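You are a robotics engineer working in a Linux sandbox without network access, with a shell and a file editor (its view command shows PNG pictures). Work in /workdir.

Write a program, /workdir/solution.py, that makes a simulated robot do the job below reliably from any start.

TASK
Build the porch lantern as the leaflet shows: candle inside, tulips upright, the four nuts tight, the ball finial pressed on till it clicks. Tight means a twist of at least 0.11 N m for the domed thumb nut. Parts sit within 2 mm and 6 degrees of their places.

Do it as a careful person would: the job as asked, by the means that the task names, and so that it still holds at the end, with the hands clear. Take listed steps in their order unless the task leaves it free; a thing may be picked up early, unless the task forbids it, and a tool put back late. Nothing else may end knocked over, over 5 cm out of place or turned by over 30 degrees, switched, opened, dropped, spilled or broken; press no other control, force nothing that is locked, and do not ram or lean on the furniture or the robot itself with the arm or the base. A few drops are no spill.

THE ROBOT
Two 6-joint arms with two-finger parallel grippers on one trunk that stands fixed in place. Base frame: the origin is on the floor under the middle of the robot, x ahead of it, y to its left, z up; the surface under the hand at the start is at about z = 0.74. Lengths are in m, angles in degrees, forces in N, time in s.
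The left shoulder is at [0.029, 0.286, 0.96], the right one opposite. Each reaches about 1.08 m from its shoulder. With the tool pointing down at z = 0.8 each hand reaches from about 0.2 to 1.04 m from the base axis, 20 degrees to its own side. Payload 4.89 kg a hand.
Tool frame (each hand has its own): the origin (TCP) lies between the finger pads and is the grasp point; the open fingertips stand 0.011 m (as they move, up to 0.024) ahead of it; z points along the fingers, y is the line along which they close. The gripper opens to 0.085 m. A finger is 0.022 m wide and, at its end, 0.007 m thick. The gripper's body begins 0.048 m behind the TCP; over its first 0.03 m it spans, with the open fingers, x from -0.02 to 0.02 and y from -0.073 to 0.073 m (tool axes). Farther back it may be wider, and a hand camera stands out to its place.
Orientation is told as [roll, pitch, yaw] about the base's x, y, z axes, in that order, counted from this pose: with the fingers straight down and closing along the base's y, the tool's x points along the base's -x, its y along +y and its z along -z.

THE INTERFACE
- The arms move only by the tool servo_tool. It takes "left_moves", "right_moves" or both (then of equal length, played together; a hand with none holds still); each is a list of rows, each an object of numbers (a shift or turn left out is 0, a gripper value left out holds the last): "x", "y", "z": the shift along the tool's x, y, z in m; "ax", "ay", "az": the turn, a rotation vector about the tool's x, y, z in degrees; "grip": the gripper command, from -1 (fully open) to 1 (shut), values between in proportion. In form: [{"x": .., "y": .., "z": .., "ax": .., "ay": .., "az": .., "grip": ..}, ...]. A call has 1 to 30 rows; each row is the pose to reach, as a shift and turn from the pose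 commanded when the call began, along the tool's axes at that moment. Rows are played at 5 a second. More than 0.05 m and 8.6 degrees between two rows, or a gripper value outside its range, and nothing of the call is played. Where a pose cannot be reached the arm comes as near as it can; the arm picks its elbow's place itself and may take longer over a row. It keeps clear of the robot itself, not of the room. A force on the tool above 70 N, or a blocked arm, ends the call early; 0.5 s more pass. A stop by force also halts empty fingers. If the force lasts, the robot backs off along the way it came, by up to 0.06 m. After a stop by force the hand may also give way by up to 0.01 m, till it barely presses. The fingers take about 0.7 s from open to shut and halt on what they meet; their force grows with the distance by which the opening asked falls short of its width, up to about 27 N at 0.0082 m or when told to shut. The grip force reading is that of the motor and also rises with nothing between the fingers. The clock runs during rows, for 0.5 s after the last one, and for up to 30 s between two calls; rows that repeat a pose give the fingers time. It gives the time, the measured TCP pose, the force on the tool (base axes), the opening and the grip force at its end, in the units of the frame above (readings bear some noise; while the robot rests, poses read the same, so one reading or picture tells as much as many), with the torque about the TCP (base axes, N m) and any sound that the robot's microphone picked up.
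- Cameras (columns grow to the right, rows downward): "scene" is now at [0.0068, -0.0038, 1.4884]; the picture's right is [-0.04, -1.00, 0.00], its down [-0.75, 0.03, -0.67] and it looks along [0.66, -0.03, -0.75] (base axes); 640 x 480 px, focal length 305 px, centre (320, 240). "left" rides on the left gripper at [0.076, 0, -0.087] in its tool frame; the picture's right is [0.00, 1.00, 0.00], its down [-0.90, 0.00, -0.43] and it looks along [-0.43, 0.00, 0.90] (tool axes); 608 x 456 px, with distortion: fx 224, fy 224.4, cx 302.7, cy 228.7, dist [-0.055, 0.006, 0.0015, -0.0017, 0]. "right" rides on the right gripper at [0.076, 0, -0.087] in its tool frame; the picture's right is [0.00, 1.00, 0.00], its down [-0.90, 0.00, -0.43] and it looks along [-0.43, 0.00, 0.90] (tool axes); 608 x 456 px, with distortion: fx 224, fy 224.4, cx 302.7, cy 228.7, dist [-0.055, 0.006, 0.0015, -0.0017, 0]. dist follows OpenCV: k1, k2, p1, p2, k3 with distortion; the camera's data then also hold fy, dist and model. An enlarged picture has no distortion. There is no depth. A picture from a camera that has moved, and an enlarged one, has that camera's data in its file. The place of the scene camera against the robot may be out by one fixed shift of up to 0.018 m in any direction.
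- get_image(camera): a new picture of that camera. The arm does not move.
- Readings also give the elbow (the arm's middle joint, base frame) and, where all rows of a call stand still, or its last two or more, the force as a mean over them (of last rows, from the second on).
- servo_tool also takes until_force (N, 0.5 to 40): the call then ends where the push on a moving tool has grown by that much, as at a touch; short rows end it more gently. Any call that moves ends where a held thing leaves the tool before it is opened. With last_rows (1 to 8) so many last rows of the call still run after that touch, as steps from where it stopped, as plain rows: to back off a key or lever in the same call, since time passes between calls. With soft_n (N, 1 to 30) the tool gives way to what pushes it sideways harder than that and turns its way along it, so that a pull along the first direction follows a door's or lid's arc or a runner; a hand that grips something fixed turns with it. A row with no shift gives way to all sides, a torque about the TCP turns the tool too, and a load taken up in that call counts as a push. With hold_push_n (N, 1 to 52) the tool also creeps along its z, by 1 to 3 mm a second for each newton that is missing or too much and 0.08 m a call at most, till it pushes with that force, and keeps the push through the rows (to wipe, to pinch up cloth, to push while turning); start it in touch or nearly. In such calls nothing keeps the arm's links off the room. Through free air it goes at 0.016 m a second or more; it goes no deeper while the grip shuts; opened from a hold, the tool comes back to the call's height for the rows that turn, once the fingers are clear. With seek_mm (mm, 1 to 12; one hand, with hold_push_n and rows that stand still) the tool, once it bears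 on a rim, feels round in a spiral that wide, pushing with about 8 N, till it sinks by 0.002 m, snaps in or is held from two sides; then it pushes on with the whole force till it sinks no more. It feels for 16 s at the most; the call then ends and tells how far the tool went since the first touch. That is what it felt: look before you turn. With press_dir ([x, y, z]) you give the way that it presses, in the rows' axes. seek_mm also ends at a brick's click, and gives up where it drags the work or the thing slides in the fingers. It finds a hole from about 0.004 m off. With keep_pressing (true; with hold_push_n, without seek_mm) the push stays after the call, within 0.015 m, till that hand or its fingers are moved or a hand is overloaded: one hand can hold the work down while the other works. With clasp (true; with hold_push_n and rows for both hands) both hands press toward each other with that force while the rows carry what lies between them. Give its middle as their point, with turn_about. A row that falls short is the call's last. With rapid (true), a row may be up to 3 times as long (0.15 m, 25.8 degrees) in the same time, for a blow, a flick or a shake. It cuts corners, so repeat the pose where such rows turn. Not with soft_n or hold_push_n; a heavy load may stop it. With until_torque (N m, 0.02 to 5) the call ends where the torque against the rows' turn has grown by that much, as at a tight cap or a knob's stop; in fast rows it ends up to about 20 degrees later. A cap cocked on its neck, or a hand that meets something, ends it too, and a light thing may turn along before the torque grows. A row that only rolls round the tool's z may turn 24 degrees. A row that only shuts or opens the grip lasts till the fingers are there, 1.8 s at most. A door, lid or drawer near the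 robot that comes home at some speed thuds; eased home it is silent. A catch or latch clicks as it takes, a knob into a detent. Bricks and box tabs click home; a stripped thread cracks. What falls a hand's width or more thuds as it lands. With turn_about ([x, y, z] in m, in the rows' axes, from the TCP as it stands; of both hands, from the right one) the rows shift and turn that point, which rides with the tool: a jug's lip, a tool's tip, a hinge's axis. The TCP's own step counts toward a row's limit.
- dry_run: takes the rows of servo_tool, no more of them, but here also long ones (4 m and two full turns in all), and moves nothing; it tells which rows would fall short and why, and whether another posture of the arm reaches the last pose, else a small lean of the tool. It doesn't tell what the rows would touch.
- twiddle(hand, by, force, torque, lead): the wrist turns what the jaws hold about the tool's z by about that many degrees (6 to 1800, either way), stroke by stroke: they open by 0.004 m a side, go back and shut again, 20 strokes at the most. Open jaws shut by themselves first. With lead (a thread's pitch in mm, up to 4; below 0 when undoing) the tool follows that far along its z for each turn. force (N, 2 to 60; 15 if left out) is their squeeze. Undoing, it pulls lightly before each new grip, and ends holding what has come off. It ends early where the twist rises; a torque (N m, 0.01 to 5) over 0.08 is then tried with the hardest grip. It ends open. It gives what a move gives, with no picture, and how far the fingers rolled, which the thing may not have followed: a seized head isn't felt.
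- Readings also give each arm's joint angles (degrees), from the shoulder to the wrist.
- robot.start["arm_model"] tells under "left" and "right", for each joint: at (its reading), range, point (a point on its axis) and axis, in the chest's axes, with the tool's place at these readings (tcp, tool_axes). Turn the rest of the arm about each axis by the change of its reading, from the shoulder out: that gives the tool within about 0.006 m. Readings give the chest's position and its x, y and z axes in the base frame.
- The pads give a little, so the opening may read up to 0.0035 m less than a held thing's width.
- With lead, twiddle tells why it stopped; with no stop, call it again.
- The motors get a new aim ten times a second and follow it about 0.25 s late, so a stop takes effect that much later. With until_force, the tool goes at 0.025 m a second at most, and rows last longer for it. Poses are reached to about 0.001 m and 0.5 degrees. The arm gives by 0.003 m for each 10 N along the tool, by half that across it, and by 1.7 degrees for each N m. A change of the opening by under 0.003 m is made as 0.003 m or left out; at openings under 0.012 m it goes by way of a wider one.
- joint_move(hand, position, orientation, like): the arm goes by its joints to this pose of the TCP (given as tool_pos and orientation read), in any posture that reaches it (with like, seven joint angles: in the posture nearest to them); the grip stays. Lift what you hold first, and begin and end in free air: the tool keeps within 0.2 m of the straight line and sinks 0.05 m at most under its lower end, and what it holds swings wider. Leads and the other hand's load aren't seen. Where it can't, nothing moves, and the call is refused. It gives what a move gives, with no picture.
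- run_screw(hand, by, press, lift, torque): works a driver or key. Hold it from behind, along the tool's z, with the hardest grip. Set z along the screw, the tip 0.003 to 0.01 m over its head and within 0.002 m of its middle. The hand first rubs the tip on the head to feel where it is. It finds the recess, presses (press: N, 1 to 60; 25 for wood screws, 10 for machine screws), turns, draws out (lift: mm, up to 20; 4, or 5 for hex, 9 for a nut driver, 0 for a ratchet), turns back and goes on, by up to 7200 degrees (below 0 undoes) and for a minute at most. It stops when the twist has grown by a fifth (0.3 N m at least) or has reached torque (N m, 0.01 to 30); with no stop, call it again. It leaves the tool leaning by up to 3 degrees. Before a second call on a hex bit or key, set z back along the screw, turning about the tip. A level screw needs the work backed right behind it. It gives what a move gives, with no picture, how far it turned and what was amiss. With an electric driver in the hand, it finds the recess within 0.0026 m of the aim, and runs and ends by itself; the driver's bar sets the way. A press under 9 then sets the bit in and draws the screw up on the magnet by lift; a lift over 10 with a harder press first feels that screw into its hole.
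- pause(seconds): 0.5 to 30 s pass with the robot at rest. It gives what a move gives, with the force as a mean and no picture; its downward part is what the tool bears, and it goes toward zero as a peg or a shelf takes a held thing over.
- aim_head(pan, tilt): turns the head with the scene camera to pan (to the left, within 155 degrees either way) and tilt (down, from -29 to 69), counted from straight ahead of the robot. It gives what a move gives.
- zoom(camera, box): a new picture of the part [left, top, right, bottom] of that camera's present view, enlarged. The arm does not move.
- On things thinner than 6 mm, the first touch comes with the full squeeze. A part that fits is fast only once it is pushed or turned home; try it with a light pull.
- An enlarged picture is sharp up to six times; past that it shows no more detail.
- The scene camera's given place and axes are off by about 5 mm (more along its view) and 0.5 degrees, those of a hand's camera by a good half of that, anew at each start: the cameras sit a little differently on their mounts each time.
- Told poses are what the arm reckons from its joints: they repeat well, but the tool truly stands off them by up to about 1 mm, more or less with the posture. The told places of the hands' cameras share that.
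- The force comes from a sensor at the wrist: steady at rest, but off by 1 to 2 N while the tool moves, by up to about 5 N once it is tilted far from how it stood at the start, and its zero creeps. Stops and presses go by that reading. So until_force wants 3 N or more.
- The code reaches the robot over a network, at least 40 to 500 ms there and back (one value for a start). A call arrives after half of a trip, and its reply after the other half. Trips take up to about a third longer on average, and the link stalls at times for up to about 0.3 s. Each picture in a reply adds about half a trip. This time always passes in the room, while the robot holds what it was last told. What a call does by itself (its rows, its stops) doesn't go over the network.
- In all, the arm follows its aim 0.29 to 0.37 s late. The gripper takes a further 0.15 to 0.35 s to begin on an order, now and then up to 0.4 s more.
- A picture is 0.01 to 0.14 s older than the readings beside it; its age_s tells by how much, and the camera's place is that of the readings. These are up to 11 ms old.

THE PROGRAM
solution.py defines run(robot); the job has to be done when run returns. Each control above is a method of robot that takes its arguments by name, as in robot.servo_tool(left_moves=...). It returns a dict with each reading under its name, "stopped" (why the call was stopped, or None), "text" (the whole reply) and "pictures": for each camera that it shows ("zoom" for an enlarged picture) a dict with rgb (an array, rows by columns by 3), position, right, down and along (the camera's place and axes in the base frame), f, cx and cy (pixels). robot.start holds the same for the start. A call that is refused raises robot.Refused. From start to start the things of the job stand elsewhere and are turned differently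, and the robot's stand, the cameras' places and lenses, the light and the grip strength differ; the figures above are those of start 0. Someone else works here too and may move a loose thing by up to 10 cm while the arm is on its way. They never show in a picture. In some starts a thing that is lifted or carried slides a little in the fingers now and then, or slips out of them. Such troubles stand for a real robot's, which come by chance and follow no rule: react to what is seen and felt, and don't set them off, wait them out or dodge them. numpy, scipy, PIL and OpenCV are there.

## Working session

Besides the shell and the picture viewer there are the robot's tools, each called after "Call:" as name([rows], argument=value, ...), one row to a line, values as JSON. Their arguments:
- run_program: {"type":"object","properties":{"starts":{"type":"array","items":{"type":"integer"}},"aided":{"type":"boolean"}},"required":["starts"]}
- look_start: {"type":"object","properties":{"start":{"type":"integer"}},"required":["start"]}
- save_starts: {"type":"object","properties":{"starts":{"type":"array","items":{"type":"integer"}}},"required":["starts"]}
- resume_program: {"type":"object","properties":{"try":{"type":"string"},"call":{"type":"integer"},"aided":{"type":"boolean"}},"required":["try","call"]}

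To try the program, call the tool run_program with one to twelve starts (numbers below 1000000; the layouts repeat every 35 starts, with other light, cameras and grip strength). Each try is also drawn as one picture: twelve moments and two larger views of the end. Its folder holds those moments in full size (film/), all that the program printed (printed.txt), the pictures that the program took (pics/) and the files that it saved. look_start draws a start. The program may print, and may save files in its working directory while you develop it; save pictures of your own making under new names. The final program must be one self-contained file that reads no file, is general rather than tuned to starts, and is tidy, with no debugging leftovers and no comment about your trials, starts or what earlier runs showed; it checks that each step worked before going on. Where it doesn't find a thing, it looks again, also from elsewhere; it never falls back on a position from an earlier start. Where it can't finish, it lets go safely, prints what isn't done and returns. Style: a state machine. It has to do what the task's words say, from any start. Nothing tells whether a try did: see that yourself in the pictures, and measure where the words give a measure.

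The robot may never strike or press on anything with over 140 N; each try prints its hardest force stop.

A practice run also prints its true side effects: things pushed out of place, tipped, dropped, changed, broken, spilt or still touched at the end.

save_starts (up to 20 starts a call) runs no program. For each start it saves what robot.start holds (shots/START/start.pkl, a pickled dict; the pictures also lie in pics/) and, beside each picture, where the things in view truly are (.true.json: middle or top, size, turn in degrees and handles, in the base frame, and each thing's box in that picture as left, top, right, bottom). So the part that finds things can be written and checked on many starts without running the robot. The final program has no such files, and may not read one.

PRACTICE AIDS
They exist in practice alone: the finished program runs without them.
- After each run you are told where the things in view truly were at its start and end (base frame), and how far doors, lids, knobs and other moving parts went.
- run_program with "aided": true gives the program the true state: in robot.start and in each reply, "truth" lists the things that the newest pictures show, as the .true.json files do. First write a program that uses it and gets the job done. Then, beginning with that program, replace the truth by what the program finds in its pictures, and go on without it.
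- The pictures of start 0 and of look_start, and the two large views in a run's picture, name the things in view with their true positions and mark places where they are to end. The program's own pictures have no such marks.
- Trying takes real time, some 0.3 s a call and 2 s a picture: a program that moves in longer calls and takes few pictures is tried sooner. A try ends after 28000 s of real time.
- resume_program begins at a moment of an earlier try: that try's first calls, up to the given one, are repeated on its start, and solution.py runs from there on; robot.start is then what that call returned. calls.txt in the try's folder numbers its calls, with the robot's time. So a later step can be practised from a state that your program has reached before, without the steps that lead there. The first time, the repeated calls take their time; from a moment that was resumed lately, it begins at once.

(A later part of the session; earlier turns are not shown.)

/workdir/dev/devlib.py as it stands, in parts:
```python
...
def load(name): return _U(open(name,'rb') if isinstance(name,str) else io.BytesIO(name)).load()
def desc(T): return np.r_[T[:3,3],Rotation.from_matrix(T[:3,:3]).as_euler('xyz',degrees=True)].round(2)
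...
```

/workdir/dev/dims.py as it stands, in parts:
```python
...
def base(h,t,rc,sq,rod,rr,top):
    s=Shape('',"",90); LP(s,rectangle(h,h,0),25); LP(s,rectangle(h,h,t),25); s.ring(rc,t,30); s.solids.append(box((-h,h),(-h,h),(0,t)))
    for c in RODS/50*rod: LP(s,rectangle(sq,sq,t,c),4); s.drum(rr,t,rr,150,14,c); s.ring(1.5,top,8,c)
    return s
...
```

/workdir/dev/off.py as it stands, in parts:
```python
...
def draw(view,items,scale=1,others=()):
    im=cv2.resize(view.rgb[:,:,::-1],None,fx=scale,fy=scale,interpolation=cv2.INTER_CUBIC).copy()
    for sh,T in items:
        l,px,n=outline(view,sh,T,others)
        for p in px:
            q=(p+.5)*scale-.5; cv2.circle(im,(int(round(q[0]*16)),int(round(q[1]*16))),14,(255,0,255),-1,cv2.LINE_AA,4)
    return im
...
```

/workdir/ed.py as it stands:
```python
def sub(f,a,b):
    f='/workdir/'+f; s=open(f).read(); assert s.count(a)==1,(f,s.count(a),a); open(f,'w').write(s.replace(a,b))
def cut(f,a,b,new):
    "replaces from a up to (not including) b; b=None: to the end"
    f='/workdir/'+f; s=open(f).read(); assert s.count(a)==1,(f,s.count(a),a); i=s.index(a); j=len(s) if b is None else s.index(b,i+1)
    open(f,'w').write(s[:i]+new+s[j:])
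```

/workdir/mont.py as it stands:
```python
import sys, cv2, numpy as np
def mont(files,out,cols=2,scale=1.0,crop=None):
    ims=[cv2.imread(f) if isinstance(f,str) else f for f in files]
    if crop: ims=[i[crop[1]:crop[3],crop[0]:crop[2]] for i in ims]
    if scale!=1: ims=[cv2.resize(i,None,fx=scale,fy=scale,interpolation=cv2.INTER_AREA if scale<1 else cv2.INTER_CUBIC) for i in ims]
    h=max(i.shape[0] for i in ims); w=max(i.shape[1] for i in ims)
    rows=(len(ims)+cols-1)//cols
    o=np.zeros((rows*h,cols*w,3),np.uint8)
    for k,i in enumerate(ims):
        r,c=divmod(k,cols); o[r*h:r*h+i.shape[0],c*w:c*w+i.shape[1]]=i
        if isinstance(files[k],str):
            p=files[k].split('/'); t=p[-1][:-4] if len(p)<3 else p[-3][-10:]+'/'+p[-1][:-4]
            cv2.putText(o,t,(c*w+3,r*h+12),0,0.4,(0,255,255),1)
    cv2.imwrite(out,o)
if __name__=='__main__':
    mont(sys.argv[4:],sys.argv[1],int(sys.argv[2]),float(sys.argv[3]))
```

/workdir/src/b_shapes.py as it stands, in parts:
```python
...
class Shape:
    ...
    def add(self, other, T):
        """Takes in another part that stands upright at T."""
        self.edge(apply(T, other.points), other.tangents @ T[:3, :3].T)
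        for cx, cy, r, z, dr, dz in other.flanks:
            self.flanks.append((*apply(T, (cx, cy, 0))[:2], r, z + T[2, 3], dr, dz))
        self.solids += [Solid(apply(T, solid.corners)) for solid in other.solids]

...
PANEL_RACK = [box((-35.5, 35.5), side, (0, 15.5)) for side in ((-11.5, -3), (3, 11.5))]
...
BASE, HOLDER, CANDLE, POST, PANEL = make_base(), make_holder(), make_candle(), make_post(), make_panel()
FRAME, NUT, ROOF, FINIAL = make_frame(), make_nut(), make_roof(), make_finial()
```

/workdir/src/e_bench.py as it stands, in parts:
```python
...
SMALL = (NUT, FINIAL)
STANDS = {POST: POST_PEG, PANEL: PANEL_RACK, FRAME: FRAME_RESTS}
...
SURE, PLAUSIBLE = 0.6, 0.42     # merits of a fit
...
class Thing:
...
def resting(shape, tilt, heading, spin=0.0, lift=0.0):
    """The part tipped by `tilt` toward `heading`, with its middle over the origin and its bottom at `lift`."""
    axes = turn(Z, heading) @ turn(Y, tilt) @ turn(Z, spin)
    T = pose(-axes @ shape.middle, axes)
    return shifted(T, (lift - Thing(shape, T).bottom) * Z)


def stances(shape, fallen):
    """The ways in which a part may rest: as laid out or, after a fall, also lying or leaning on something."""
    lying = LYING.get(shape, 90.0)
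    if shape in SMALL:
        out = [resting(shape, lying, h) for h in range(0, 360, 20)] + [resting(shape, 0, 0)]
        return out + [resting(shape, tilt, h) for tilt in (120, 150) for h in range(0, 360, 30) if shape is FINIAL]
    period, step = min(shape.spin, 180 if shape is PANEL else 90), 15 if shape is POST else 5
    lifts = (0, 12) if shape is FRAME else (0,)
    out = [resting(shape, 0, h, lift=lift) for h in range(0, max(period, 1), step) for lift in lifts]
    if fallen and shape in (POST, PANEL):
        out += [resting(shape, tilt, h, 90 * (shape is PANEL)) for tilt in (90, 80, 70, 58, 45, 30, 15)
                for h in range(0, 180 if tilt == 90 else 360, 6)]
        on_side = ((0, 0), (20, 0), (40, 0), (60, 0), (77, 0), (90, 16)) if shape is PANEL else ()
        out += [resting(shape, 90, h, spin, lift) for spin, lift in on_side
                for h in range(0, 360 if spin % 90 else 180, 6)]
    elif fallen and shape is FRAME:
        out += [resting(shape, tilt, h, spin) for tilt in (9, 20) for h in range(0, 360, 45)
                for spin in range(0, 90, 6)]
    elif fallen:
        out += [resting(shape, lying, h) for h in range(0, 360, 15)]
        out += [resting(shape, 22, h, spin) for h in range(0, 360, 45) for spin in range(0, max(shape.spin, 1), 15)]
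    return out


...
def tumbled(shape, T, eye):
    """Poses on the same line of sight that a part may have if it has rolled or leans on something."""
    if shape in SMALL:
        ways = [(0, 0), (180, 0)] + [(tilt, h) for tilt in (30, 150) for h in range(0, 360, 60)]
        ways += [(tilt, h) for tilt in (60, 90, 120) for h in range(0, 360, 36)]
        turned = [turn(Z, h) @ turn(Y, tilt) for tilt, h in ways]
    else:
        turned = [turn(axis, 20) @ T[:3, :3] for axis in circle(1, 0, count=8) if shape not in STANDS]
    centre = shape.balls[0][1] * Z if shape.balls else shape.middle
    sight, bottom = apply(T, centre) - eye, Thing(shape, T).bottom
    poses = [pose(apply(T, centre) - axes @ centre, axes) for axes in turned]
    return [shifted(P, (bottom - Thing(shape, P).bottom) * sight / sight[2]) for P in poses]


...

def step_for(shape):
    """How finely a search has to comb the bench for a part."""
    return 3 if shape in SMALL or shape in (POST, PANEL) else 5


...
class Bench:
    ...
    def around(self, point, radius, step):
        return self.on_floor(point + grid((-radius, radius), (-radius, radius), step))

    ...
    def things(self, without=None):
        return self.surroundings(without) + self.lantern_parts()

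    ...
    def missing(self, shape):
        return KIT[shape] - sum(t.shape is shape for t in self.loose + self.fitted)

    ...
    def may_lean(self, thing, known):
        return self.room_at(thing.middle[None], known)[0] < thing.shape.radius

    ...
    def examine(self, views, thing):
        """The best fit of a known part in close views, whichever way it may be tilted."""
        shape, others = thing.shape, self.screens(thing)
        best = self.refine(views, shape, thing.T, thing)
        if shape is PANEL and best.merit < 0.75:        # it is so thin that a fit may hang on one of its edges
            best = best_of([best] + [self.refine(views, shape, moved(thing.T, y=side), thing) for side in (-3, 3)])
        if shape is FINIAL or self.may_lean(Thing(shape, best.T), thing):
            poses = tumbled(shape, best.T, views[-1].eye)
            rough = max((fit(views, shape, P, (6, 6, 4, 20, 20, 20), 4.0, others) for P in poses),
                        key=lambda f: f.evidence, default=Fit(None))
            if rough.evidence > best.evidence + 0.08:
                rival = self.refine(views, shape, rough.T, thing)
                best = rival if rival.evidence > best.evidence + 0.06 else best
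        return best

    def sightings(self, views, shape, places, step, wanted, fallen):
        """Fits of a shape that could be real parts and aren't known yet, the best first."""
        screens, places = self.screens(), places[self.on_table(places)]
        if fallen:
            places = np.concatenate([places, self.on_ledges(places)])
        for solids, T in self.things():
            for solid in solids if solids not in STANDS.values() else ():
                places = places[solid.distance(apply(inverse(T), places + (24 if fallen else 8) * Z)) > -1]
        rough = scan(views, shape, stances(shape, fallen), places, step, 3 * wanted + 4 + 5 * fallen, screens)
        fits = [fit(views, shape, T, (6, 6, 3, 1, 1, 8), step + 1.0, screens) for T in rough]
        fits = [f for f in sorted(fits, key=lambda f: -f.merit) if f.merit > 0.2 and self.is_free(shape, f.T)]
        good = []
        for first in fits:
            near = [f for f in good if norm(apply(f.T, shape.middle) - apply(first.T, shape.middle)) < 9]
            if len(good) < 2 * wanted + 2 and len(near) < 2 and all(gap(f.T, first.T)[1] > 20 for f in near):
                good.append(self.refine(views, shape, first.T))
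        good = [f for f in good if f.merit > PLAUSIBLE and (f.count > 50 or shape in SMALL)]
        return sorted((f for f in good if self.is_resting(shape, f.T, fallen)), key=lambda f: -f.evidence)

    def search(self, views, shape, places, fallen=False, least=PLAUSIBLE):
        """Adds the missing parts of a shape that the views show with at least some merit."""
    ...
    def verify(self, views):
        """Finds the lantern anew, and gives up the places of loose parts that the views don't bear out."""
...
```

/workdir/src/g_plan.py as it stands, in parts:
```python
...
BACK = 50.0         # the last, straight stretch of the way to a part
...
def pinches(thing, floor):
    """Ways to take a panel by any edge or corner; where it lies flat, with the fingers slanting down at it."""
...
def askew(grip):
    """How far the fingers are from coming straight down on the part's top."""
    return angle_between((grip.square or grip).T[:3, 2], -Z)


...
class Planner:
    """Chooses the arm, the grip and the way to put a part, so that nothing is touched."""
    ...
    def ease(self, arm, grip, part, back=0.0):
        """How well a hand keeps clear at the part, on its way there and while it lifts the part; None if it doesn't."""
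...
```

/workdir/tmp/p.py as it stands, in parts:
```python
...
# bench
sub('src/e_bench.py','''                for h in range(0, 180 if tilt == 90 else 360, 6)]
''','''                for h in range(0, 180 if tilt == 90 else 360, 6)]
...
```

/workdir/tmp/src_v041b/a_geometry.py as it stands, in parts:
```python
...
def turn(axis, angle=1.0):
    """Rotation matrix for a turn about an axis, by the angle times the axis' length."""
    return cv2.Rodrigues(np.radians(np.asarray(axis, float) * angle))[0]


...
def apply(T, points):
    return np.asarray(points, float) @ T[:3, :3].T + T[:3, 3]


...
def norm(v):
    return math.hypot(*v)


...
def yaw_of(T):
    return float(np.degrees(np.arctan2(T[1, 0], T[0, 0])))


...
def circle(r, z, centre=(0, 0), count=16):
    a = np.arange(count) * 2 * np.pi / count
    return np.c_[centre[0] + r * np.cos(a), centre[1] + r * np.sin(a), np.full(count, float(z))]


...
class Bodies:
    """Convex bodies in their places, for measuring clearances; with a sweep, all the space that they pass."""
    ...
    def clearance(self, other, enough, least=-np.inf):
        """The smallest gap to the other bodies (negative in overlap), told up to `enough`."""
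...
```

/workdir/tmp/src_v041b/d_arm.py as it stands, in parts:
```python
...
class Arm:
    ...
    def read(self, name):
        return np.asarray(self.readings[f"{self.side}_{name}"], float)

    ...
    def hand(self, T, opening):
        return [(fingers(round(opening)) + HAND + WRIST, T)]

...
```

```bash
cd /workdir; ls runs/042_start11/k09[4-9]*.jpg runs/042_start5/k077*.jpg; grep TRUTH runs/042_start11/log.txt | sed -n 3p | cut -c1-800;  grep TRUTH runs/042_start5/log.txt | sed -n 2p | cut -c1-800; python3 mont.py tmp/m.png 3 0.8 runs/042_start11/k094*.jpg runs/042_start11/k098*.jpg runs/042_start5/k077*.jpg runs/042_start19/h01_0.jpg runs/042_start19/h05_0.jpg runs/042_start9/h01_1.jpg;  awk '/DROPPED/{f=1} f' runs/042_start19/log.txt | grep -v "verify\|lantern\|  . held\|align\|lower\|tulip 0\|EXTRA" | cut -c1-210 | head -n 50 | sed 's/TRUTH.*/TRUTH/'
```

```text
runs/042_start11/k094_panel.jpg
runs/042_start11/k095_base.jpg
runs/042_start11/k096_base.jpg
runs/042_start11/k097_panel.jpg
runs/042_start11/k098_panel.jpg
runs/042_start11/k099_panel.jpg
runs/042_start5/k077_panel.jpg
  . TRUTH 2 [{'name': 'tulip panel', 'centre': [0.762, 0.042, 0.828], 'size': [0.087, 0.005, 0.116], 'yaw': -72.0, 'tilt': 0, 'foot_top_z': [0.77, 0.886]}, {'name': 'tulip panel', 'centre': [0.718, -0.079, 0.805], 'size': [0.087, 0.005, 0.116], 'yaw': -140.0, 'tilt': 18, 'foot_top_z': [0.749, 0.861]}, {'name': 'tulip panel', 'centre': [0.698, 0.074, 0.828], 'size': [0.087, 0.005, 0.116], 'yaw': -162.0, 'tilt': 0, 'foot_top_z': [0.77, 0.886]}, {'name': 'tulip panel', 'centre': [0.728, -0.02, 0.828], 'size': [0.087, 0.005, 0.116], 'yaw': -162.0, 'tilt': 0, 'foot_top_z': [0.77, 0.886]}]
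  . TRUTH 1 [{'name': 'tulip panel', 'centre': [0.823, 0.057, 0.828], 'size': [0.087, 0.005, 0.116], 'yaw': -77.0, 'tilt': 0, 'foot_top_z': [0.77, 0.886]}, {'name': 'tulip panel', 'centre': [0.787, -0.004, 0.828], 'size': [0.087, 0.005, 0.116], 'yaw': -167.0, 'tilt': 0, 'foot_top_z': [0.77, 0.886]}, {'name': 'tulip panel', 'centre': [0.788, -0.092, 0.819], 'size': [0.087, 0.005, 0.116], 'yaw': -91.0, 'tilt': 22, 'foot_top_z': [0.765, 0.874]}, {'name': 'tulip panel', 'centre': [0.808, -0.112, 0.807], 'size': [0.087, 0.005, 0.116], 'yaw': -91.0, 'tilt': 4, 'foot_top_z': [0.749, 0.865]}]
  . DROPPED [392.21 -69.92 994.51]
# carry: injected drop
  . 
 [198 t=471 k59] recover panel right
 [198 t=471 k59] choose panel 
 [198 t=471 k59] hunt panel 
  . TRUTH
 [202 t=480 k61] choose panel 
 [202 t=480 k61] locate panel right
  . measure panel [413.94 -99.09 754.7    2.76   0.54  89.69] 0.66 0.82 98
 [204 t=516 k62] approach panel right
  . plan fit [  0.     0.   104.43 180.     0.   180.  ] [418.98 -98.14 859.   177.24  -0.54 -90.31] 13.4
  . measure panel [421.96 -99.67 748.69   0.04  -0.01  90.05] 0.94 0.92 82
 [207 t=524 k63] approach panel right
  . plan fit [  0.     0.   104.43 180.     0.   180.  ] [422.03 -99.69 853.12 179.96   0.01 -89.95] 13.4
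  . measure panel [422.01 -99.7  748.7    0.06  -0.01  90.04] 0.9 0.92 153
 [209 t=527 k64] grasp panel right
  . free [ 0.08  0.41 -0.07  0.06 -0.09  0.34]
  . grasp 44.0 12.7 5.2 [-13.9   1.2   3.9] [-0.02  4.31  0.13 -2.44 -0.09 -0.06]
# grasp: the fingers missed the panel
  . 
 [213 t=545 k64] recover panel right
  . TRUTH
 [217 t=554 k65] choose panel 
 [217 t=554 k65] locate panel right
  . measure panel [ 418.11 -101.28  748.52    2.32    0.7    89.64] 0.72 0.79 98
 [219 t=559 k66] approach panel right
  . plan fit [  0.     0.   104.43 180.     0.   180.  ] [ 422.34 -100.03  852.86  177.68   -0.7   -90.36] 11.95
  . measure panel [ 415.53 -100.12  749.07    3.49    0.1    89.91] 0.78 0.91 197
 [221 t=565 k67] grasp panel right
  . free [ 0.45 -0.1  -0.1   0.09  0.31 -0.17]
  . grasp 43.7 12.4 5.2 [-6.5  1.3  3.7] [ 0.35  1.5  -0.   -1.01  0.21 -0.18]
# grasp: the fingers missed the panel
  . 
 [225 t=583 k67] recover panel right
  . TRUTH
 [229 t=593 k68] choose panel 
 [229 t=593 k68] locate panel right
  . measure panel [505.78 -99.67 748.7    0.    -0.    90.  ] 0.93 0.83 98
 [231 t=598 k69] approach panel right
  . plan fit [  0.     0.   104.43 180.     0.   180.  ] [505.79 -99.68 853.13 180.     0.   -90.  ] 13.03
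  . measure panel [505.75 -99.64 748.75  -0.    -0.01  90.  ] 0.94 0.91 169
 [233 t=603 k70] grasp panel right
  . free [-0.15  0.15 -0.92 -0.3   0.01  0.1 ]
  . grasp 41.3 4.9 5.2 [-1.2  0.1  0.6] [-0.15  0.05 -0.92 -0.3   0.01  0.1 ]
 [237 t=612 k70] lift panel right
 [239 t=613 k71] carry panel right
 [244 t=622 k74] insert panel right
 [246 t=632 k74] release panel right
 [248 t=635 k74] check panel right[ WARN:0@0.038] global loadsave.cpp:275 findDecoder imread_('runs/042_start9/h01_1.jpg'): can't open/read file: check file path/integrity
Traceback (most recent call last):
  File "/workdir/mont.py", line 16, in <module>
    mont(sys.argv[4:],sys.argv[1],int(sys.argv[2]),float(sys.argv[3]))
    ~~~~^^^^^^^^^^^^^^^^^^^^^^^^^^^^^^^^^^^^^^^^^^^^^^^^^^^^^^^^^^^^^^
  File "/workdir/mont.py", line 5, in mont
    if scale!=1: ims=[cv2.resize(i,None,fx=scale,fy=scale,interpolation=cv2.INTER_AREA if scale<1 else cv2.INTER_CUBIC) for i in ims]
                      ~~~~~~~~~~^^^^^^^^^^^^^^^^^^^^^^^^^^^^^^^^^^^^^^^^^^^^^^^^^^^^^^^^^^^^^^^^^^^^^^^^^^^^^^^^^^^^^^^
cv2.error: OpenCV(4.12.0) /io/opencv/modules/imgproc/src/resize.cpp:4208: error: (-215:Assertion failed) !ssize.empty() in function 'resize'
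```

View /workdir/tmp/m.png

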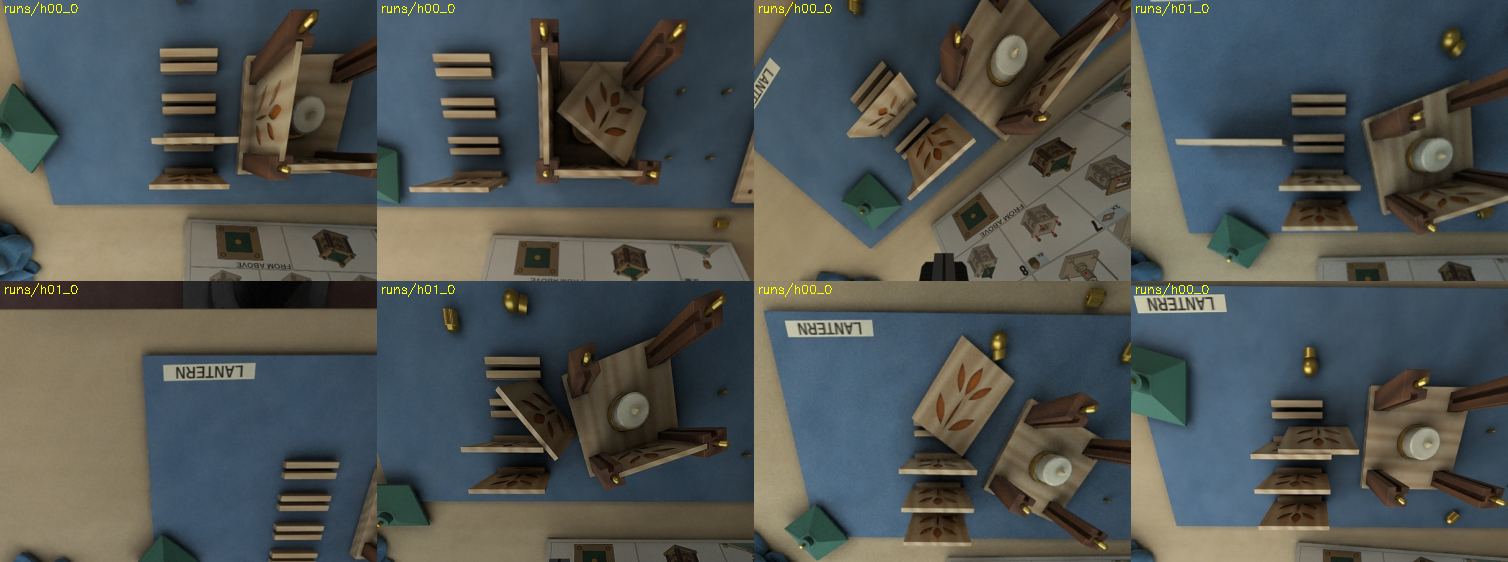

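```bash
cd /workdir; cat src/c_vision.py | sed -n 150,378p
```

```text
    def slopes(self, T, pivot):
        """How each miss changes as the part shifts (mm) and turns (degrees) about the pivot."""
        points = apply(T, self.local)
        pixels, depth = self.view.project(points)
        lean = np.sum((pixels - self.view.centre) * self.normals, axis=1)
        push = (np.c_[self.view.f * self.normals, -lean] / depth[:, None]) @ self.view.T[:3, :3].T
        return np.c_[push, np.radians(np.cross(points - pivot, push))]

    def support(self, T):
        width = max(1.3, 0.35 * self.scale)
        return (self.strengths * np.exp(-0.5 * (self.misses(T) / width) ** 2)).max(axis=1)


def steepest(slopes, near):
    """Where the plain colours change fastest near the given steps, which a log scale puts too far in the dark."""
    rows, last = np.arange(len(near))[:, None, None], slopes.shape[1] - 1
    window = slopes[rows, np.clip(near[..., None] + np.arange(-2, 3), 0, last)]
    window = np.sum(window * window[:, :, 2:3], axis=3)
    top = 1 + np.argmax(window[..., 1:4], axis=2)
    before, peak, after = (np.take_along_axis(window, top[..., None] + k, axis=2)[..., 0] for k in (-1, 0, 1))
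    return near + top - 2 + np.clip(0.5 * (before - after) / np.minimum(before - 2 * peak + after, -1e-6), -0.6, 0.6)


def find_edges(view, shape, T, reach, others=()):
    local, pixels, normals = outline(view, shape, T, others)
    if len(local) < 6:
        return None
    scale = view.f / float(np.median(view.project(apply(T, local))[1]))
    span = max(5.0, reach * scale)
    stride = max(1.0, span / 24)
    steps = np.arange(-np.ceil(span / stride) - 1, np.ceil(span / stride) + 2) * stride
    along = np.c_[normals[:, 1], -normals[:, 0]]
    smooth = view.smoothed(1.0 if stride < 1.6 else 2.0)
    lanes = [pixels[:, None] + steps[None, :, None] * normals[:, None] + side * along[:, None]
             for side in (-2.0, 0.0, 2.0)]
    profile = np.mean([sample(smooth, lane) for lane in lanes], axis=0)
    tones = toned(profile) * [shape.shade, 1, 1]
    slope = np.linalg.norm(tones[:, 2:] - tones[:, :-2], axis=2)
    before, peak, after = slope[:, :-2], slope[:, 1:-1], slope[:, 2:]
    strength = np.where((peak > before) & (peak >= after), peak ** 2 / (peak ** 2 + 0.06 ** 2), 0)
    strength *= np.sqrt(peak / (peak.max(axis=1, keepdims=True) + 1e-6))
    best = np.argsort(-strength, axis=1)[:, :5]
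    places = steps[1] + stride * steepest(profile[:, 2:] - profile[:, :-2], best + 1)
    places += np.sum(pixels * normals, axis=1)[:, None]
    return Edges(view, local, normals, places, np.take_along_axis(strength, best, axis=1), scale)


def nudged(T, step, pivot):
    R = turn(step[3:])
    return pose(pivot + R @ (T[:3, 3] - pivot) + step[:3], R @ T[:3, :3])


@dataclass
class Fit:
    T: np.ndarray
    score: float = 0.0
    count: int = 0
    colour: float = 0.0

    @property
    def merit(self):
        return self.score * min(1.0, self.colour / 0.6) * min(1.0, self.count / 25)

    @property
    def evidence(self):
        """The merit with a bonus for explaining more edges, for choosing between poses of one part."""
        return self.merit * (self.count / 100) ** 0.15


def colour_share(views, shape, T, others=()):
    """How much of what can be seen of the part has its colour."""
    points, shares = apply(T, shape.filling), []
    for view in views:
        pixels = view.project(points)[0]
        seen = view.inside(pixels) & ~view.hidden(points, others)
        if seen.any():
            shares.append(sample(view.coloured(shape.colour), pixels[seen][:, None])[:, 0])
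    return float(np.concatenate(shares).mean()) if shares else 0.0


def fit(views, shape, guess, slack, reach, others=(), pivot=None, axes=np.eye(3)):
    """Moves a part's model from a guessed pose onto the edges in the pictures.

    slack: how far the guess may be off along (mm) and about (degrees) the given axes.
    reach: how far (mm) to look for edges at first. pivot: the point of the part that slack is about.
    """
    T, edges = guess.copy(), []
    pivot = shape.middle if pivot is None else pivot
    frame = np.kron(np.eye(2), axes)
    stiffness = frame @ np.diag(1 / np.asarray(slack, float) ** 2) @ frame.T
    reaches = [reach]
    while reaches[-1] > 1.0:
        reaches.append(reaches[-1] * 0.5)
    for reach in reaches:
        edges = [e for e in (find_edges(v, shape, T, reach * 1.5, others) for v in views) if e]
        if not edges:
            return Fit(guess)
        for share in (0.7, 0.6, 0.5, 0.4, 0.35):
            centre = apply(T, pivot)
            off = np.r_[centre - apply(guess, pivot), rotvec(T[:3, :3] @ guess[:3, :3].T)]
            A, b = stiffness.copy(), -stiffness @ off
            if not shape.spin:
                A[3:, 3:] += 1e4 * np.outer(T[:3, 2], T[:3, 2])
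            for e in edges:
                width = max(1.0, share * reach * e.scale)
                miss, weight = e.pull(T, width)
                J = e.slopes(T, centre)
                weight = weight / max(1.5, 0.5 * e.scale, width) ** 2
                A += J.T @ (J * weight[:, None])
                b += J.T @ (weight * miss)
            T = nudged(T, np.linalg.solve(A, b), centre)
    support = np.concatenate([e.support(T) for e in edges])
    return Fit(T, float(support.mean()), len(support), colour_share(views, shape, T, others))


def look_up(view, image, places, points, layers=None):
    """Sum of an image's values at the points put at each place, and how many fell in the picture."""
    if len(places) > 4000:
        return np.hstack([look_up(view, image, some, points, layers) for some in np.array_split(places, 2)])
    axes = view.T[:3, :3].astype(np.float32)
    q = ((places - view.eye).astype(np.float32) @ axes)[:, None] + points.astype(np.float32) @ axes
    zoom = view.f / np.maximum(q[..., 2], 1)
    u, v = ((q[..., k] * zoom + np.float32(view.centre[k] + 0.5)).astype(np.int32) for k in (0, 1))
    seen = (u >= 0) & (u < view.size[0]) & (v >= 0) & (v < view.size[1])
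    u, v = u * seen, v * seen
    return ((image[v, u] if layers is None else image[layers, v, u]) * seen).sum(axis=1), seen.sum(axis=1)


def edge_layers(along):
    return np.round(np.arctan2(along[:, 0], -along[:, 1]) * 8 / np.pi).astype(int) % 8


def spread_for(view, step, depth):
    return int(np.clip(round(0.7 * step * view.f / depth), 2, 14))


def likeness(views, shape, T, step, others):
    """How well the pictures bear out all visible edges of a part that is within a step of its place."""
    values = []
    for view in views:
        local, pixels, normals = outline(view, shape, T, others)
        if len(local):
            layers = view.edginess(shape.shade, spread_for(view, step, norm(view.eye - T[:3, 3])))
            u, v = np.round(pixels).astype(int).T
            values.append(layers[edge_layers(np.c_[normals[:, 1], -normals[:, 0]]), v, u])
    values = np.concatenate(values) if values else np.zeros(0)
    return float(values.sum() / 255 / max(len(values), 25))


def scan(views, shape, stances, places, step, keep, others=()):
    """Tries a part in each stance at each place, and returns the likeliest poses, well apart."""
    found = []
    for stance in stances:
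        filling = apply(stance, shape.filling[:12])
        total, count = np.sum([look_up(v, v.coloured(shape.colour), places, filling) for v in views], axis=0)
        colour = total / np.maximum(count, 8)
        spots, colour = places[colour > 0.35], np.minimum(1, colour[colour > 0.35] / 0.7)
        if not len(spots):
            continue
        eye = apply(inverse(stance), (1, 1, 5000))
        points, tangents = shape.samples(eye)
        tangents = tangents @ stance[:3, :3].T
        seen = ~np.any([solid.hides(points, eye, -0.15) for solid in shape.solids], axis=0)
        seen &= np.abs(tangents[:, 2]) < 0.95
        pick = np.flatnonzero(seen)[np.linspace(0, seen.sum() - 1, min(seen.sum(), 48)).astype(int)]
        points, tangents = apply(stance, points[pick]), tangents[pick]
        total, count = np.zeros(len(spots)), np.zeros(len(spots))
        for view in views:
            middle = spots.mean(axis=0) if len(places) < 2000 else view.on_plane(view.size / 2, spots[0, 2])
            pixels, depth = view.project(points + middle)
            layers = edge_layers(view.project(points + middle + tangents)[0] - pixels)
            edges = view.edginess(shape.shade, spread_for(view, step, np.median(depth)))
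            part, number = look_up(view, edges, spots, points, layers)
            total, count = total + part / 255, count + number
        score = total / np.maximum(count, 0.8 * len(points)) * colour
        for _ in range(3 * keep):
            best = int(np.argmax(score))
            if score[best] < 0.15:
                break
            found.append((score[best], colour[best], shifted(stance, spots[best])))
            score[np.linalg.norm(spots - spots[best], axis=1) < 3 * step] = 0
    leading, poses = [], []
    for item in sorted(found, key=lambda item: -item[0]):
        middles = np.reshape([apply(T, shape.middle) for _, _, T in leading], (-1, 3))
        if np.sum(np.linalg.norm(middles - apply(item[2], shape.middle), axis=1) < shape.radius / 2) < 20:
            leading.append(item)
            if len(leading) == 12 * keep:
                break
    for _, _, T in sorted(leading, key=lambda item: -item[1] * likeness(views, shape, item[2], step, others)):
        near = [P for P in poses if norm(apply(P, shape.middle) - apply(T, shape.middle)) < 3 * step]
        if len(near) < 3 and all(gap(P, T)[1] > 35 for P in near):
            poses.append(T)
            if len(poses) == keep:
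                break
    return poses


def calibrate(views, shape, guess, correction):
    """Improves on a camera's mounting error together with a level part's pose, from several views of it.

    Returns both, and in how many of the views the part was clearly seen.
    """
    T, marks = guess.copy(), []
    stiffness = np.diag(1 / np.array([30, 30, 30, 0.1, 0.1, 30, 3, 3, 5, 0.4, 0.4, 0.4]) ** 2)
    for view in views:
        view.T = view.told @ correction
    fits = [fit([view], shape, guess, (6, 6, 4, 0.5, 0.5, 3), 8) for view in views]
    least = max(0.35, 0.8 * float(np.median([own.score for own in fits])))
    for view, own in zip(views, fits):
        if own.score > least:
            e = find_edges(view, shape, own.T, 1.5)
            miss, weight = e.pull(own.T, max(1.0, 0.4 * e.scale))
            marks.append((e, weight, np.sum(view.project(apply(own.T, e.local))[0] * e.normals, axis=1) + miss))
    for _ in range(5):
        off = np.r_[np.zeros(3), rotvec(swing(Z, T[:3, 2])), correction[:3, 3], rotvec(correction[:3, :3])]
        A, b = stiffness.copy(), -stiffness @ off
        for e, weight, goal in marks:
            e.view.T = e.view.told @ correction
            miss = goal - np.sum(e.view.project(apply(T, e.local))[0] * e.normals, axis=1)
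            own = -e.slopes(T, e.view.eye)
            J = np.c_[e.slopes(T, T[:3, 3]), own[:, :3] @ e.view.T[:3, :3], own[:, 3:] @ e.view.T[:3, :3]]
            A += J.T @ (J * weight[:, None]) / 4
            b += J.T @ (weight * miss) / 4
        step = np.linalg.solve(A, b)
        T = nudged(T, step[:6], T[:3, 3])
        correction = correction @ pose(step[6:9], turn(step[9:]))
    for view in views:
        view.T = view.told @ correction
    return correction, T, len(marks)
```

```bash
cd /workdir; cat > dev/p2.py <<'P'
"""offline search for fallen panels"""
exec(open("/workdir/dev/off.py").read())
import time
note=lambda *a,**k:None
log=lambda *a:None
ims=[]
files=[f for f in sorted(glob.glob('/workdir/runs/04[2-9]*/h??.pkl')) if os.path.exists(f[:-4]+'_1.jpg')]
seen=set()
for f in files:
    if sys.argv[1:] and not any(a in f for a in sys.argv[1:]): continue
    views,b,spot,truth=load(f)
    key=(os.path.dirname(f),str([t['centre'] for t in truth]))
    if key in seen: continue
    seen.add(key)
    t0=time.time(); b.verify(views); n=len(b.loose)
    b.search(views,PANEL,b.around(spot,150,3),True,SURE)
    print(f[14:],'missing',b.missing(PANEL),f'{time.time()-t0:.0f}s')
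    for t in truth:
        c=1000*np.array(t['centre'])
        if norm((c-b.base[:3,3])[:2])<53 and t['tilt']==0 and abs(c[2]-828)<2: continue
        ps=[p for p in b.loose if p.shape is PANEL]
        p=min(ps,key=lambda p:norm(p.middle-c)) if ps else None
        print('    ',c,t['tilt'],t['yaw'],'->',*((norm(p.middle-c).__round__(1),round(p.tilt,1),round(yaw_of(p.T)),'NEW' if p in b.loose[n:] else '') if p else ()))
    ps=[(PANEL,p.T) for p in b.loose if p.shape is PANEL]
    for v in views: ims.append(draw(v,ps))
if ims:
    while len(ims)%4: ims.append(ims[0]*0)
    cv2.imwrite('/workdir/tmp/m.png',cv2.resize(np.vstack([np.hstack(ims[i:i+4]) for i in range(0,len(ims),4)]),None,fx=.7,fy=.7,interpolation=cv2.INTER_AREA))
P
cd dev; OMP_NUM_THREADS=1 timeout 560 python3 p2.py
```

```text
(no output)
```

```bash
cd /workdir; ls runs/042_start11/h0* runs/042_start3/h0[01]*; cat runs/042_start11/printed.txt | head -3; python3 - <<'P'
exec(open("/workdir/dev/off.py").read())
v,b,s,t=load('runs/042_start11/h01.pkl'); print(len(v),s)
P
grep -n "hunt" -A8 runs/042_start11/log.txt | sed -n 10,24p | cut -c1-150;  sed -n 237,243p runs/042_start11/calls.txt | cut -c1-200
```

```text
runs/042_start11/h00.pkl
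runs/042_start11/h00_0.jpg
runs/042_start11/h00_1.jpg
runs/042_start11/h01.pkl
runs/042_start11/h01_0.jpg
runs/042_start11/h01_1.jpg
runs/042_start11/h02.pkl
runs/042_start11/h02_0.jpg
runs/042_start11/h02_1.jpg
runs/042_start11/h03.pkl
runs/042_start11/h03_0.jpg
runs/042_start11/h03_1.jpg
runs/042_start11/h04.pkl
runs/042_start11/h04_0.jpg
runs/042_start11/h04_1.jpg
runs/042_start11/h05.pkl
runs/042_start11/h05_0.jpg
runs/042_start11/h05_1.jpg
runs/042_start11/h06.pkl
runs/042_start11/h06_0.jpg
runs/042_start11/h07.pkl
runs/042_start11/h07_0.jpg
runs/042_start11/h07_1.jpg
runs/042_start3/h00.pkl
runs/042_start3/h00_0.jpg
runs/042_start3/h00_1.jpg
runs/042_start3/h01.pkl
runs/042_start3/h01_0.jpg
DROPPED [ 660. -119.  957.]
carry: injected drop
DROPPED [723. -57. 992.]
2 [723.16 -57.41 749.09]
--
249: [237 t=558 k74] hunt panel 
250-  . TRUTH 1 [{'name': 'tulip panel', 'centre': [0.762, 0.042, 0.828], 'size': [0.087, 0.005, 0.116], 'yaw': -72.0, 'tilt': 0, 'foot_top_z': [0.77,
251-  . verify frame [765.58 334.28 765.89] 0.0 0.0 0
252-  . verify panel [ 750.68 -120.22  807.14] 0.92 0.99 179
253-  . verify panel [ 795.36 -120.51  807.13] 0.96 0.82 186
254-  . verify roof [ 848.02 -330.1   780.43] 0.72 1.0 290
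255-  . verify finial [ 597.66 -110.27  758.99] 0.8 1.0 163
256-  . verify nut [ 613.98 -190.25  757.21] 0.73 0.99 174
257-  . verify nut [589.25 366.06 757.13] 0.0 0.0 0
--
318: [283 t=685 k95] hunt panel 
319-  . TRUTH 2 [{'name': 'tulip panel', 'centre': [0.762, 0.042, 0.828], 'size': [0.087, 0.005, 0.116], 'yaw': -72.0, 'tilt': 0, 'foot_top_z': [0.77,
320-  . verify frame [765.58 334.28 765.89] 0.0 0.0 0
321-  . verify roof [ 848.02 -330.1   780.43] 0.71 1.0 342
237 557.6 s servo_tool
238 560.5 s servo_tool
239 560.6 s zoom
240 565.4 s servo_tool
241 565.4 s zoom
242 601.1 s servo_tool
243 601.2 s zoom
```

```bash
cd /workdir/dev; OMP_NUM_THREADS=1 timeout 150 python3 -u p2.py start11/h01 start5/h00
```

```text
042_start11/h01.pkl missing 0 46s
     [718. -78. 805.] 17 -140.0 -> 16.6 0.0 40 NEW
     [ 751. -121.  807.] 0 -91.0 -> 0.4 1.2 89 
     [ 796. -121.  807.] 0 -91.0 -> 0.8 0.0 89 
042_start5/h00.pkl missing 1 40s
     [ 715. -111.  807.] 0 -91.0 -> 1.2 0.2 89 
     [789. -92. 819.] 22 -91.0 -> 26.5 0.2 89 
     [ 808. -112.  807.] 4 -91.0 -> 3.7 0.2 89 
```

```bash
cd /workdir; python3 - <<'P'
from ed import sub,cut
sub('src/e_bench.py','''        out += [resting(shape, tilt, h, 90 * (shape is PANEL)) for tilt in (90, 80, 70, 58, 45, 30, 15)
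                for h in range(0, 180 if tilt == 90 else 360, 6)]
        on_side = ((0, 0), (20, 0), (40, 0), (60, 0), (77, 0), (90, 16)) if shape is PANEL else ()
        out += [resting(shape, 90, h, spin, lift) for spin, lift in on_side
                for h in range(0, 360 if spin % 90 else 180, 6)]
''','''        ways = [(tilt, 90 * (shape is PANEL), 0) for tilt in (90, 80, 70, 58, 45, 30, 15)]
        if shape is PANEL:      # also on a long edge, or on top of a rack
            ways += [(90, spin, 0) for spin in (0, 25, 50, 77)] + [(tilt, 90, 16) for tilt in (90, 30, 15)]
        out += [resting(shape, tilt, h, spin, lift) for tilt, spin, lift in ways
                for h in range(0, 360 if tilt < 90 or spin % 90 else 180, 6)]
''')
sub('src/e_bench.py','''    else:
        turned = [turn(axis, 20) @ T[:3, :3] for axis in circle(1, 0, count=8) if shape not in STANDS]
    centre = shape.balls[0][1] * Z if shape.balls else shape.middle
''','''    elif shape is PANEL:
        turned = [T[:3, :3] @ turn(X, side * lean) for lean in (8, 16, 24, 32) for side in (-1, 1)]
    else:
        turned = [turn(axis, 20) @ T[:3, :3] for axis in circle(1, 0, count=8) if shape not in STANDS]
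    centre = shape.balls[0][1] * Z if shape.balls else shape.middle * (1 + (shape is PANEL) * T[2, 2])
''')
sub('src/e_bench.py','''        if shape is FINIAL or self.may_lean(Thing(shape, best.T), thing):
''','''        if shape is FINIAL or self.may_lean(Thing(shape, best.T), thing) and (shape is not PANEL or best.merit < 0.75):
''')
sub('src/e_bench.py','''def step_for(shape):
    """How finely a search has to comb the bench for a part."""
    return 3 if shape in SMALL or shape in (POST, PANEL) else 5
''','''def step_for(shape):
    """How finely a search has to comb the bench for a part."""
    return 3 if shape in SMALL or shape in (POST, PANEL) else 5
''')
P
cat > dev/p3.py <<'P'
exec(open("/workdir/dev/off.py").read())
import time
for run,ks in (('042_start11',(94,99,104,109)),):
    for k in ks:
        v,items,others=load(f'/workdir/runs/{run}/k{k:03d}.pkl')
        j=load(sorted(glob.glob(f'/workdir/runs/{run}/ck0281_*'))[0])[0]; b=j.bench
        th=[t for t in b.loose if t.shape is PANEL][0]; t0=time.time()
        f=b.examine([v],th); t=Thing(PANEL,f.T); print(k,t.middle,round(t.tilt,1),round(t.bottom,1),f.merit,f.count,time.time()-t0)
P
cd dev; (OMP_NUM_THREADS=1 timeout 200 python3 -u p2.py start5/h00 start3/h00 start9/h00 > ../tmp/a0.txt 2>&1 &) ; OMP_NUM_THREADS=1 timeout 100 python3 -u p3.py | grep -v tulip
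cat > p4.py <<'P'
exec(open("/workdir/dev/off.py").read())
j=load(sorted(glob.glob('/workdir/runs/042_start13/ck*_choose.pkl'))[-3])[0]; b=j.bench
print([ (t.shape.name,t.middle,round(t.tilt)) for t in b.loose+b.lost if t.shape is PANEL])
th=[t for t in b.loose+b.lost if t.shape is PANEL][0]
print(apply(th.T,PANEL.corners)); print([T[:3,3] for s,T in b.fixtures if s is PANEL_RACK])
p=Planner(j.station,th); import collections
for g in pinches(th,749):
    T=th.T@g.T; h=Bodies(j.station.arms[1].hand(T,g.gape))
    c=(h.clearance(p.room,5),h.clearance(p.things,5))
    if c[0]>0: print(desc(T).round(),round(askew(g)),round(g.gape),np.round(c,1),[p.ease(a,g,th.T,BACK) for a in j.station.arms])
P
OMP_NUM_THREADS=1 timeout 100 python3 -u p4.py
```

```text
94 [718.12 -78.33 805.37] 18.0 749.4 0.841137949355024 95 0.685957670211792
99 [718.21 -78.31 805.58] 18.0 749.6 0.8425098909002001 95 0.6832432746887207
104 [718.24 -78.29 805.35] 18.1 749.3 0.839132455359229 94 0.4674229621887207
109 [718.16 -78.31 804.98] 18.1 749.0 0.8335045038750963 94 0.5715632438659668
[('panel', array([ 332.49, -177.14,  763.24]), 96)]
[[ 404.7  -175.21  769.9 ]
 [ 310.86 -108.11  757.8 ]
 [ 404.04 -175.2   775.06]
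 [ 310.19 -108.1   762.95]
 [ 354.78 -246.17  763.53]
 [ 260.94 -179.07  751.42]
 [ 354.12 -246.17  768.69]
 [ 260.27 -179.07  756.58]]
[array([ 456.82, -210.58,  748.54]), array([ 411.81, -209.78,  748.54]), array([ 501.58, -210.84,  748.59]), array([ 366.67, -209.33,  748.53])]
[ 387. -217.  779.  120.    4. -125.] 180 16 [  2.7 -10.4] [None, None]
[ 386. -216.  782.  128.    4. -125.] 180 18 [ 3.8 -8.8] [None, None]
[ 384. -215.  783.  136.    4. -125.] 180 20 [ 4.3 -7.2] [None, None]
[ 387. -217.  779. -120.   -4.   55.] 180 16 [  2.7 -10.4] [None, None]
[ 386. -216.  782. -128.   -4.   55.] 180 18 [ 3.8 -8.8] [None, None]
[ 384. -215.  783. -136.   -4.   55.] 180 20 [ 4.3 -7.2] [None, None]
[ 401. -198.  781.  120.    4. -125.] 180 16 [  4.5 -10.3] [None, None]
[ 400. -197.  783.  128.    4. -125.] 180 18 [ 5.  -9.5] [None, None]
[ 398. -196.  785.  136.    4. -125.] 180 20 [ 5.  -8.1] [None, None]
[ 401. -198.  781. -120.   -4.   55.] 180 16 [  4.5 -10.3] [None, None]
[ 400. -197.  783. -128.   -4.   55.] 180 18 [ 5.  -9.5] [None, None]
[ 398. -196.  785. -136.   -4.   55.] 180 20 [ 5.  -8.1] [None, None]
[ 374. -237.  778.  120.    4. -125.] 180 16 [  0.9 -13.9] [None, None]
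[ 372. -236.  780.  128.    4. -125.] 180 18 [  2.1 -13.4] [None, None]
[ 370. -235.  782.  136.    4. -125.] 180 20 [  2.6 -11.8] [None, None]
[ 374. -237.  778. -120.   -4.   55.] 180 16 [  0.9 -13.9] [None, None]
[ 372. -236.  780. -128.   -4.   55.] 180 18 [  2.1 -13.4] [None, None]
[ 370. -235.  782. -136.   -4.   55.] 180 20 [  2.6 -11.8] [None, None]
[ 410. -174.  782.  121.   -1.  -80.] 135 18 [ 4.3 -7.5] [None, None]
[ 409. -174.  783.  129.   -1.  -80.] 135 21 [ 4.9 -9.5] [None, None]
[ 407. -174.  785.  137.   -1.  -80.] 135 24 [  5.  -20.5] [None, None]
[ 410. -174.  782. -121.    1.  100.] 135 18 [  4.3 -19. ] [None, None]
[ 409. -174.  783. -129.    1.  100.] 135 21 [  4.9 -27.2] [None, None]
[ 407. -174.  785. -137.    1.  100.] 135 24 [  5.  -36.4] [None, None]
[ 362. -134.  778.  126.   -6.  -36.] 90 18 [  0.5 -34.2] [None, None]
[ 360. -135.  780.  134.   -6.  -36.] 90 20 [  1.1 -35. ] [None, None]
[ 362. -134.  778. -126.    6.  144.] 90 18 [  0.5 -34.2] [None, None]
[ 360. -135.  780. -134.    6.  144.] 90 20 [  1.1 -35. ] [None, None]
[ 389. -151.  780.  118.   -6.  -36.] 90 16 [  2.7 -38.1] [None, None]
[ 387. -152.  782.  126.   -6.  -36.] 90 18 [  3.8 -33.2] [None, None]
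[ 386. -154.  783.  134.   -6.  -36.] 90 20 [  4.4 -41.1] [None, None]
[ 389. -151.  780. -118.    6.  144.] 90 16 [  2.7 -38.1] [None, None]
[ 387. -152.  782. -126.    6.  144.] 90 18 [  3.8 -33.2] [None, None]
[ 386. -154.  783. -134.    6.  144.] 90 20 [  4.4 -41.1] [None, None]
[ 410. -174.  782.  121.   -1.  -80.] 135 18 [ 4.3 -7.5] [None, None]
[ 409. -174.  783.  129.   -1.  -80.] 135 21 [ 4.9 -9.5] [None, None]
[ 407. -174.  785.  137.   -1.  -80.] 135 24 [  5.  -20.5] [None, None]
[ 410. -174.  782. -121.    1.  100.] 135 18 [  4.3 -19. ] [None, None]
[ 409. -174.  783. -129.    1.  100.] 135 21 [  4.9 -27.2] [None, None]
[ 407. -174.  785. -137.    1.  100.] 135 24 [  5.  -36.4] [None, None]
```

```bash
cd /workdir; sleep 100; cat tmp/a0.txt; grep -n "choose panel" runs/042_start7/log.txt runs/042_start1/log.txt | cut -c1-100; ls runs/042_start7/ck*choose* | tail -n 5;  ls runs/042_start11/ck*choose* | tail -n 12
```

```text
042_start3/h00.pkl missing 1 36s
     [463.  89. 817.] 142 -125.0 -> 194.3 0.0 91 
     [546. -86. 807.] 0 -89.0 -> 0.7 0.0 91 
042_start5/h00.pkl missing 1 37s
     [ 715. -111.  807.] 0 -91.0 -> 1.2 0.2 89 
     [789. -92. 819.] 22 -91.0 -> 26.5 0.2 89 
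     [ 808. -112.  807.] 4 -91.0 -> 3.7 0.2 89 
042_start9/h00.pkl missing 1 35s
     [474. 123. 817.] 37 -152.0 -> 177.5 0.0 90 
     [510. -50. 807.] 0 -90.0 -> 0.6 0.0 90 
     [555. -50. 807.] 0 -90.0 -> 0.4 0.0 90 
runs/042_start7/log.txt:226: [217 t=500 k68] choose panel right
runs/042_start7/log.txt:242: [230 t=529 k71] choose panel 
runs/042_start7/log.txt:260: [234 t=538 k75] choose panel 
runs/042_start7/log.txt:295: [266 t=636 k86] choose panel right
runs/042_start7/log.txt:319: [285 t=677 k94] choose panel right
runs/042_start7/log.txt:336: [298 t=703 k97] choose panel 
runs/042_start7/log.txt:349: [302 t=712 k101] choose panel 
runs/042_start7/log.txt:373: [322 t=786 k109] choose panel right
runs/042_start1/log.txt:205: [210 t=501 k67] choose panel right
runs/042_start1/log.txt:229: [229 t=546 k75] choose panel right
runs/042_start1/log.txt:246: [242 t=573 k78] choose panel 
runs/042_start1/log.txt:260: [246 t=583 k82] choose panel 
runs/042_start1/log.txt:291: [273 t=671 k93] choose panel right
runs/042_start1/log.txt:319: [289 t=705 k96] choose panel 
runs/042_start1/log.txt:332: [293 t=715 k100] choose panel 
runs/042_start1/log.txt:367: [326 t=820 k111] choose panel right
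runs/042_start7/ck0266_choose.pkl
runs/042_start7/ck0285_choose.pkl
runs/042_start7/ck0298_choose.pkl
runs/042_start7/ck0302_choose.pkl
runs/042_start7/ck0322_choose.pkl
runs/042_start11/ck0283_choose.pkl
runs/042_start11/ck0287_choose.pkl
runs/042_start11/ck0289_choose.pkl
runs/042_start11/ck0293_choose.pkl
runs/042_start11/ck0295_choose.pkl
runs/042_start11/ck0299_choose.pkl
runs/042_start11/ck0301_choose.pkl
runs/042_start11/ck0305_choose.pkl
runs/042_start11/ck0321_choose.pkl
runs/042_start11/ck0324_choose.pkl
runs/042_start11/ck0329_choose.pkl
runs/042_start11/ck0350_choose.pkl
```

View /workdir/tmp/m.png

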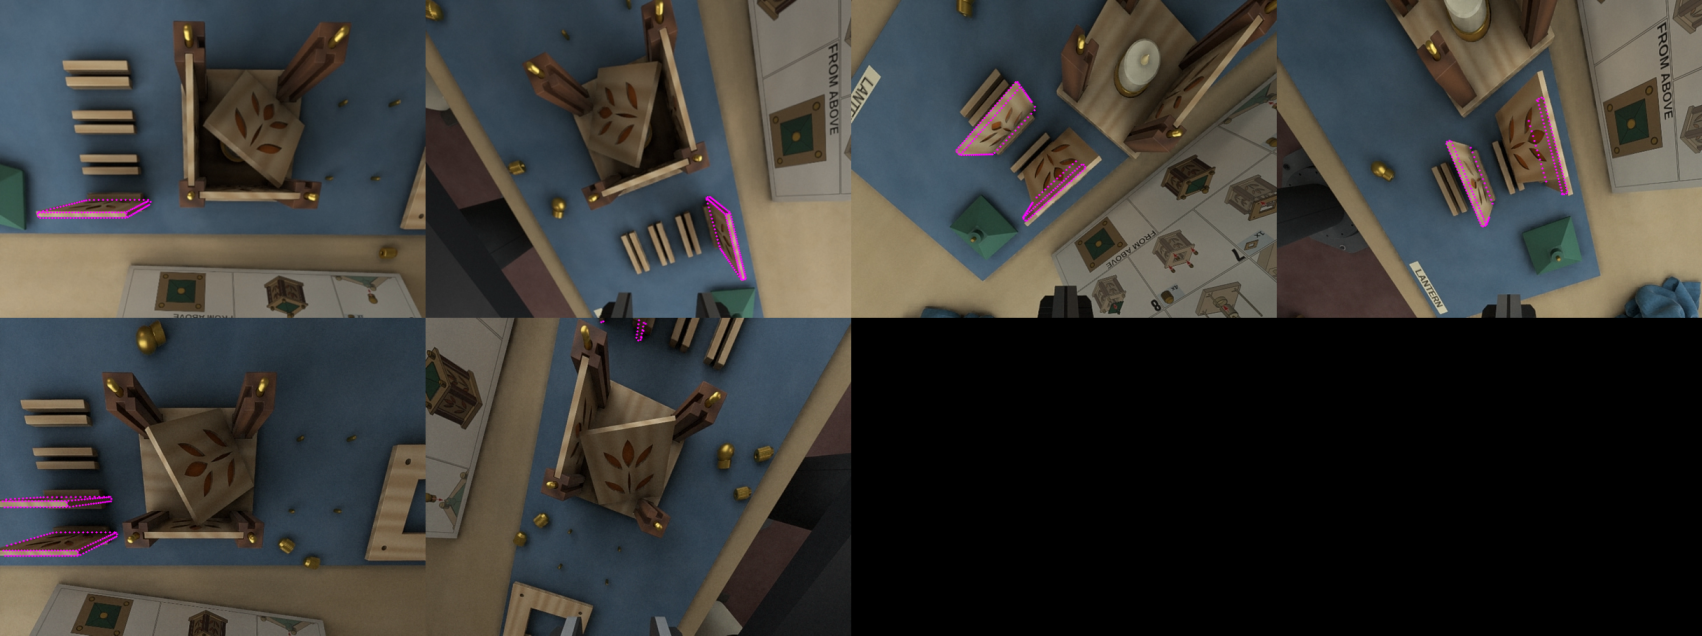

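```bash
cd /workdir; python3 - <<'P'
from ed import sub,cut
sub('src/e_bench.py','''        for solids, T in self.things():
            for solid in solids if solids not in STANDS.values() else ():
                places =''','''        for solids, T in () if fallen and shape is PANEL else self.things():
            for solid in solids if solids not in STANDS.values() else ():
                places =''')
P
cd dev; (OMP_NUM_THREADS=1 timeout 200 python3 -u p2.py start9/h00 > ../tmp/a0.txt 2>&1 &) ; OMP_NUM_THREADS=1 timeout 200 python3 -u p2.py start3/h00; sleep 3; cat ../tmp/a0.txt
```

```text
042_start3/h00.pkl missing 1 47s
     [463.  89. 817.] 142 -125.0 -> 194.3 0.0 91 
     [546. -86. 807.] 0 -89.0 -> 0.7 0.0 91 
042_start9/h00.pkl missing 1 43s
     [474. 123. 817.] 37 -152.0 -> 177.5 0.0 90 
     [510. -50. 807.] 0 -90.0 -> 0.6 0.0 90 
     [555. -50. 807.] 0 -90.0 -> 0.4 0.0 90 
```

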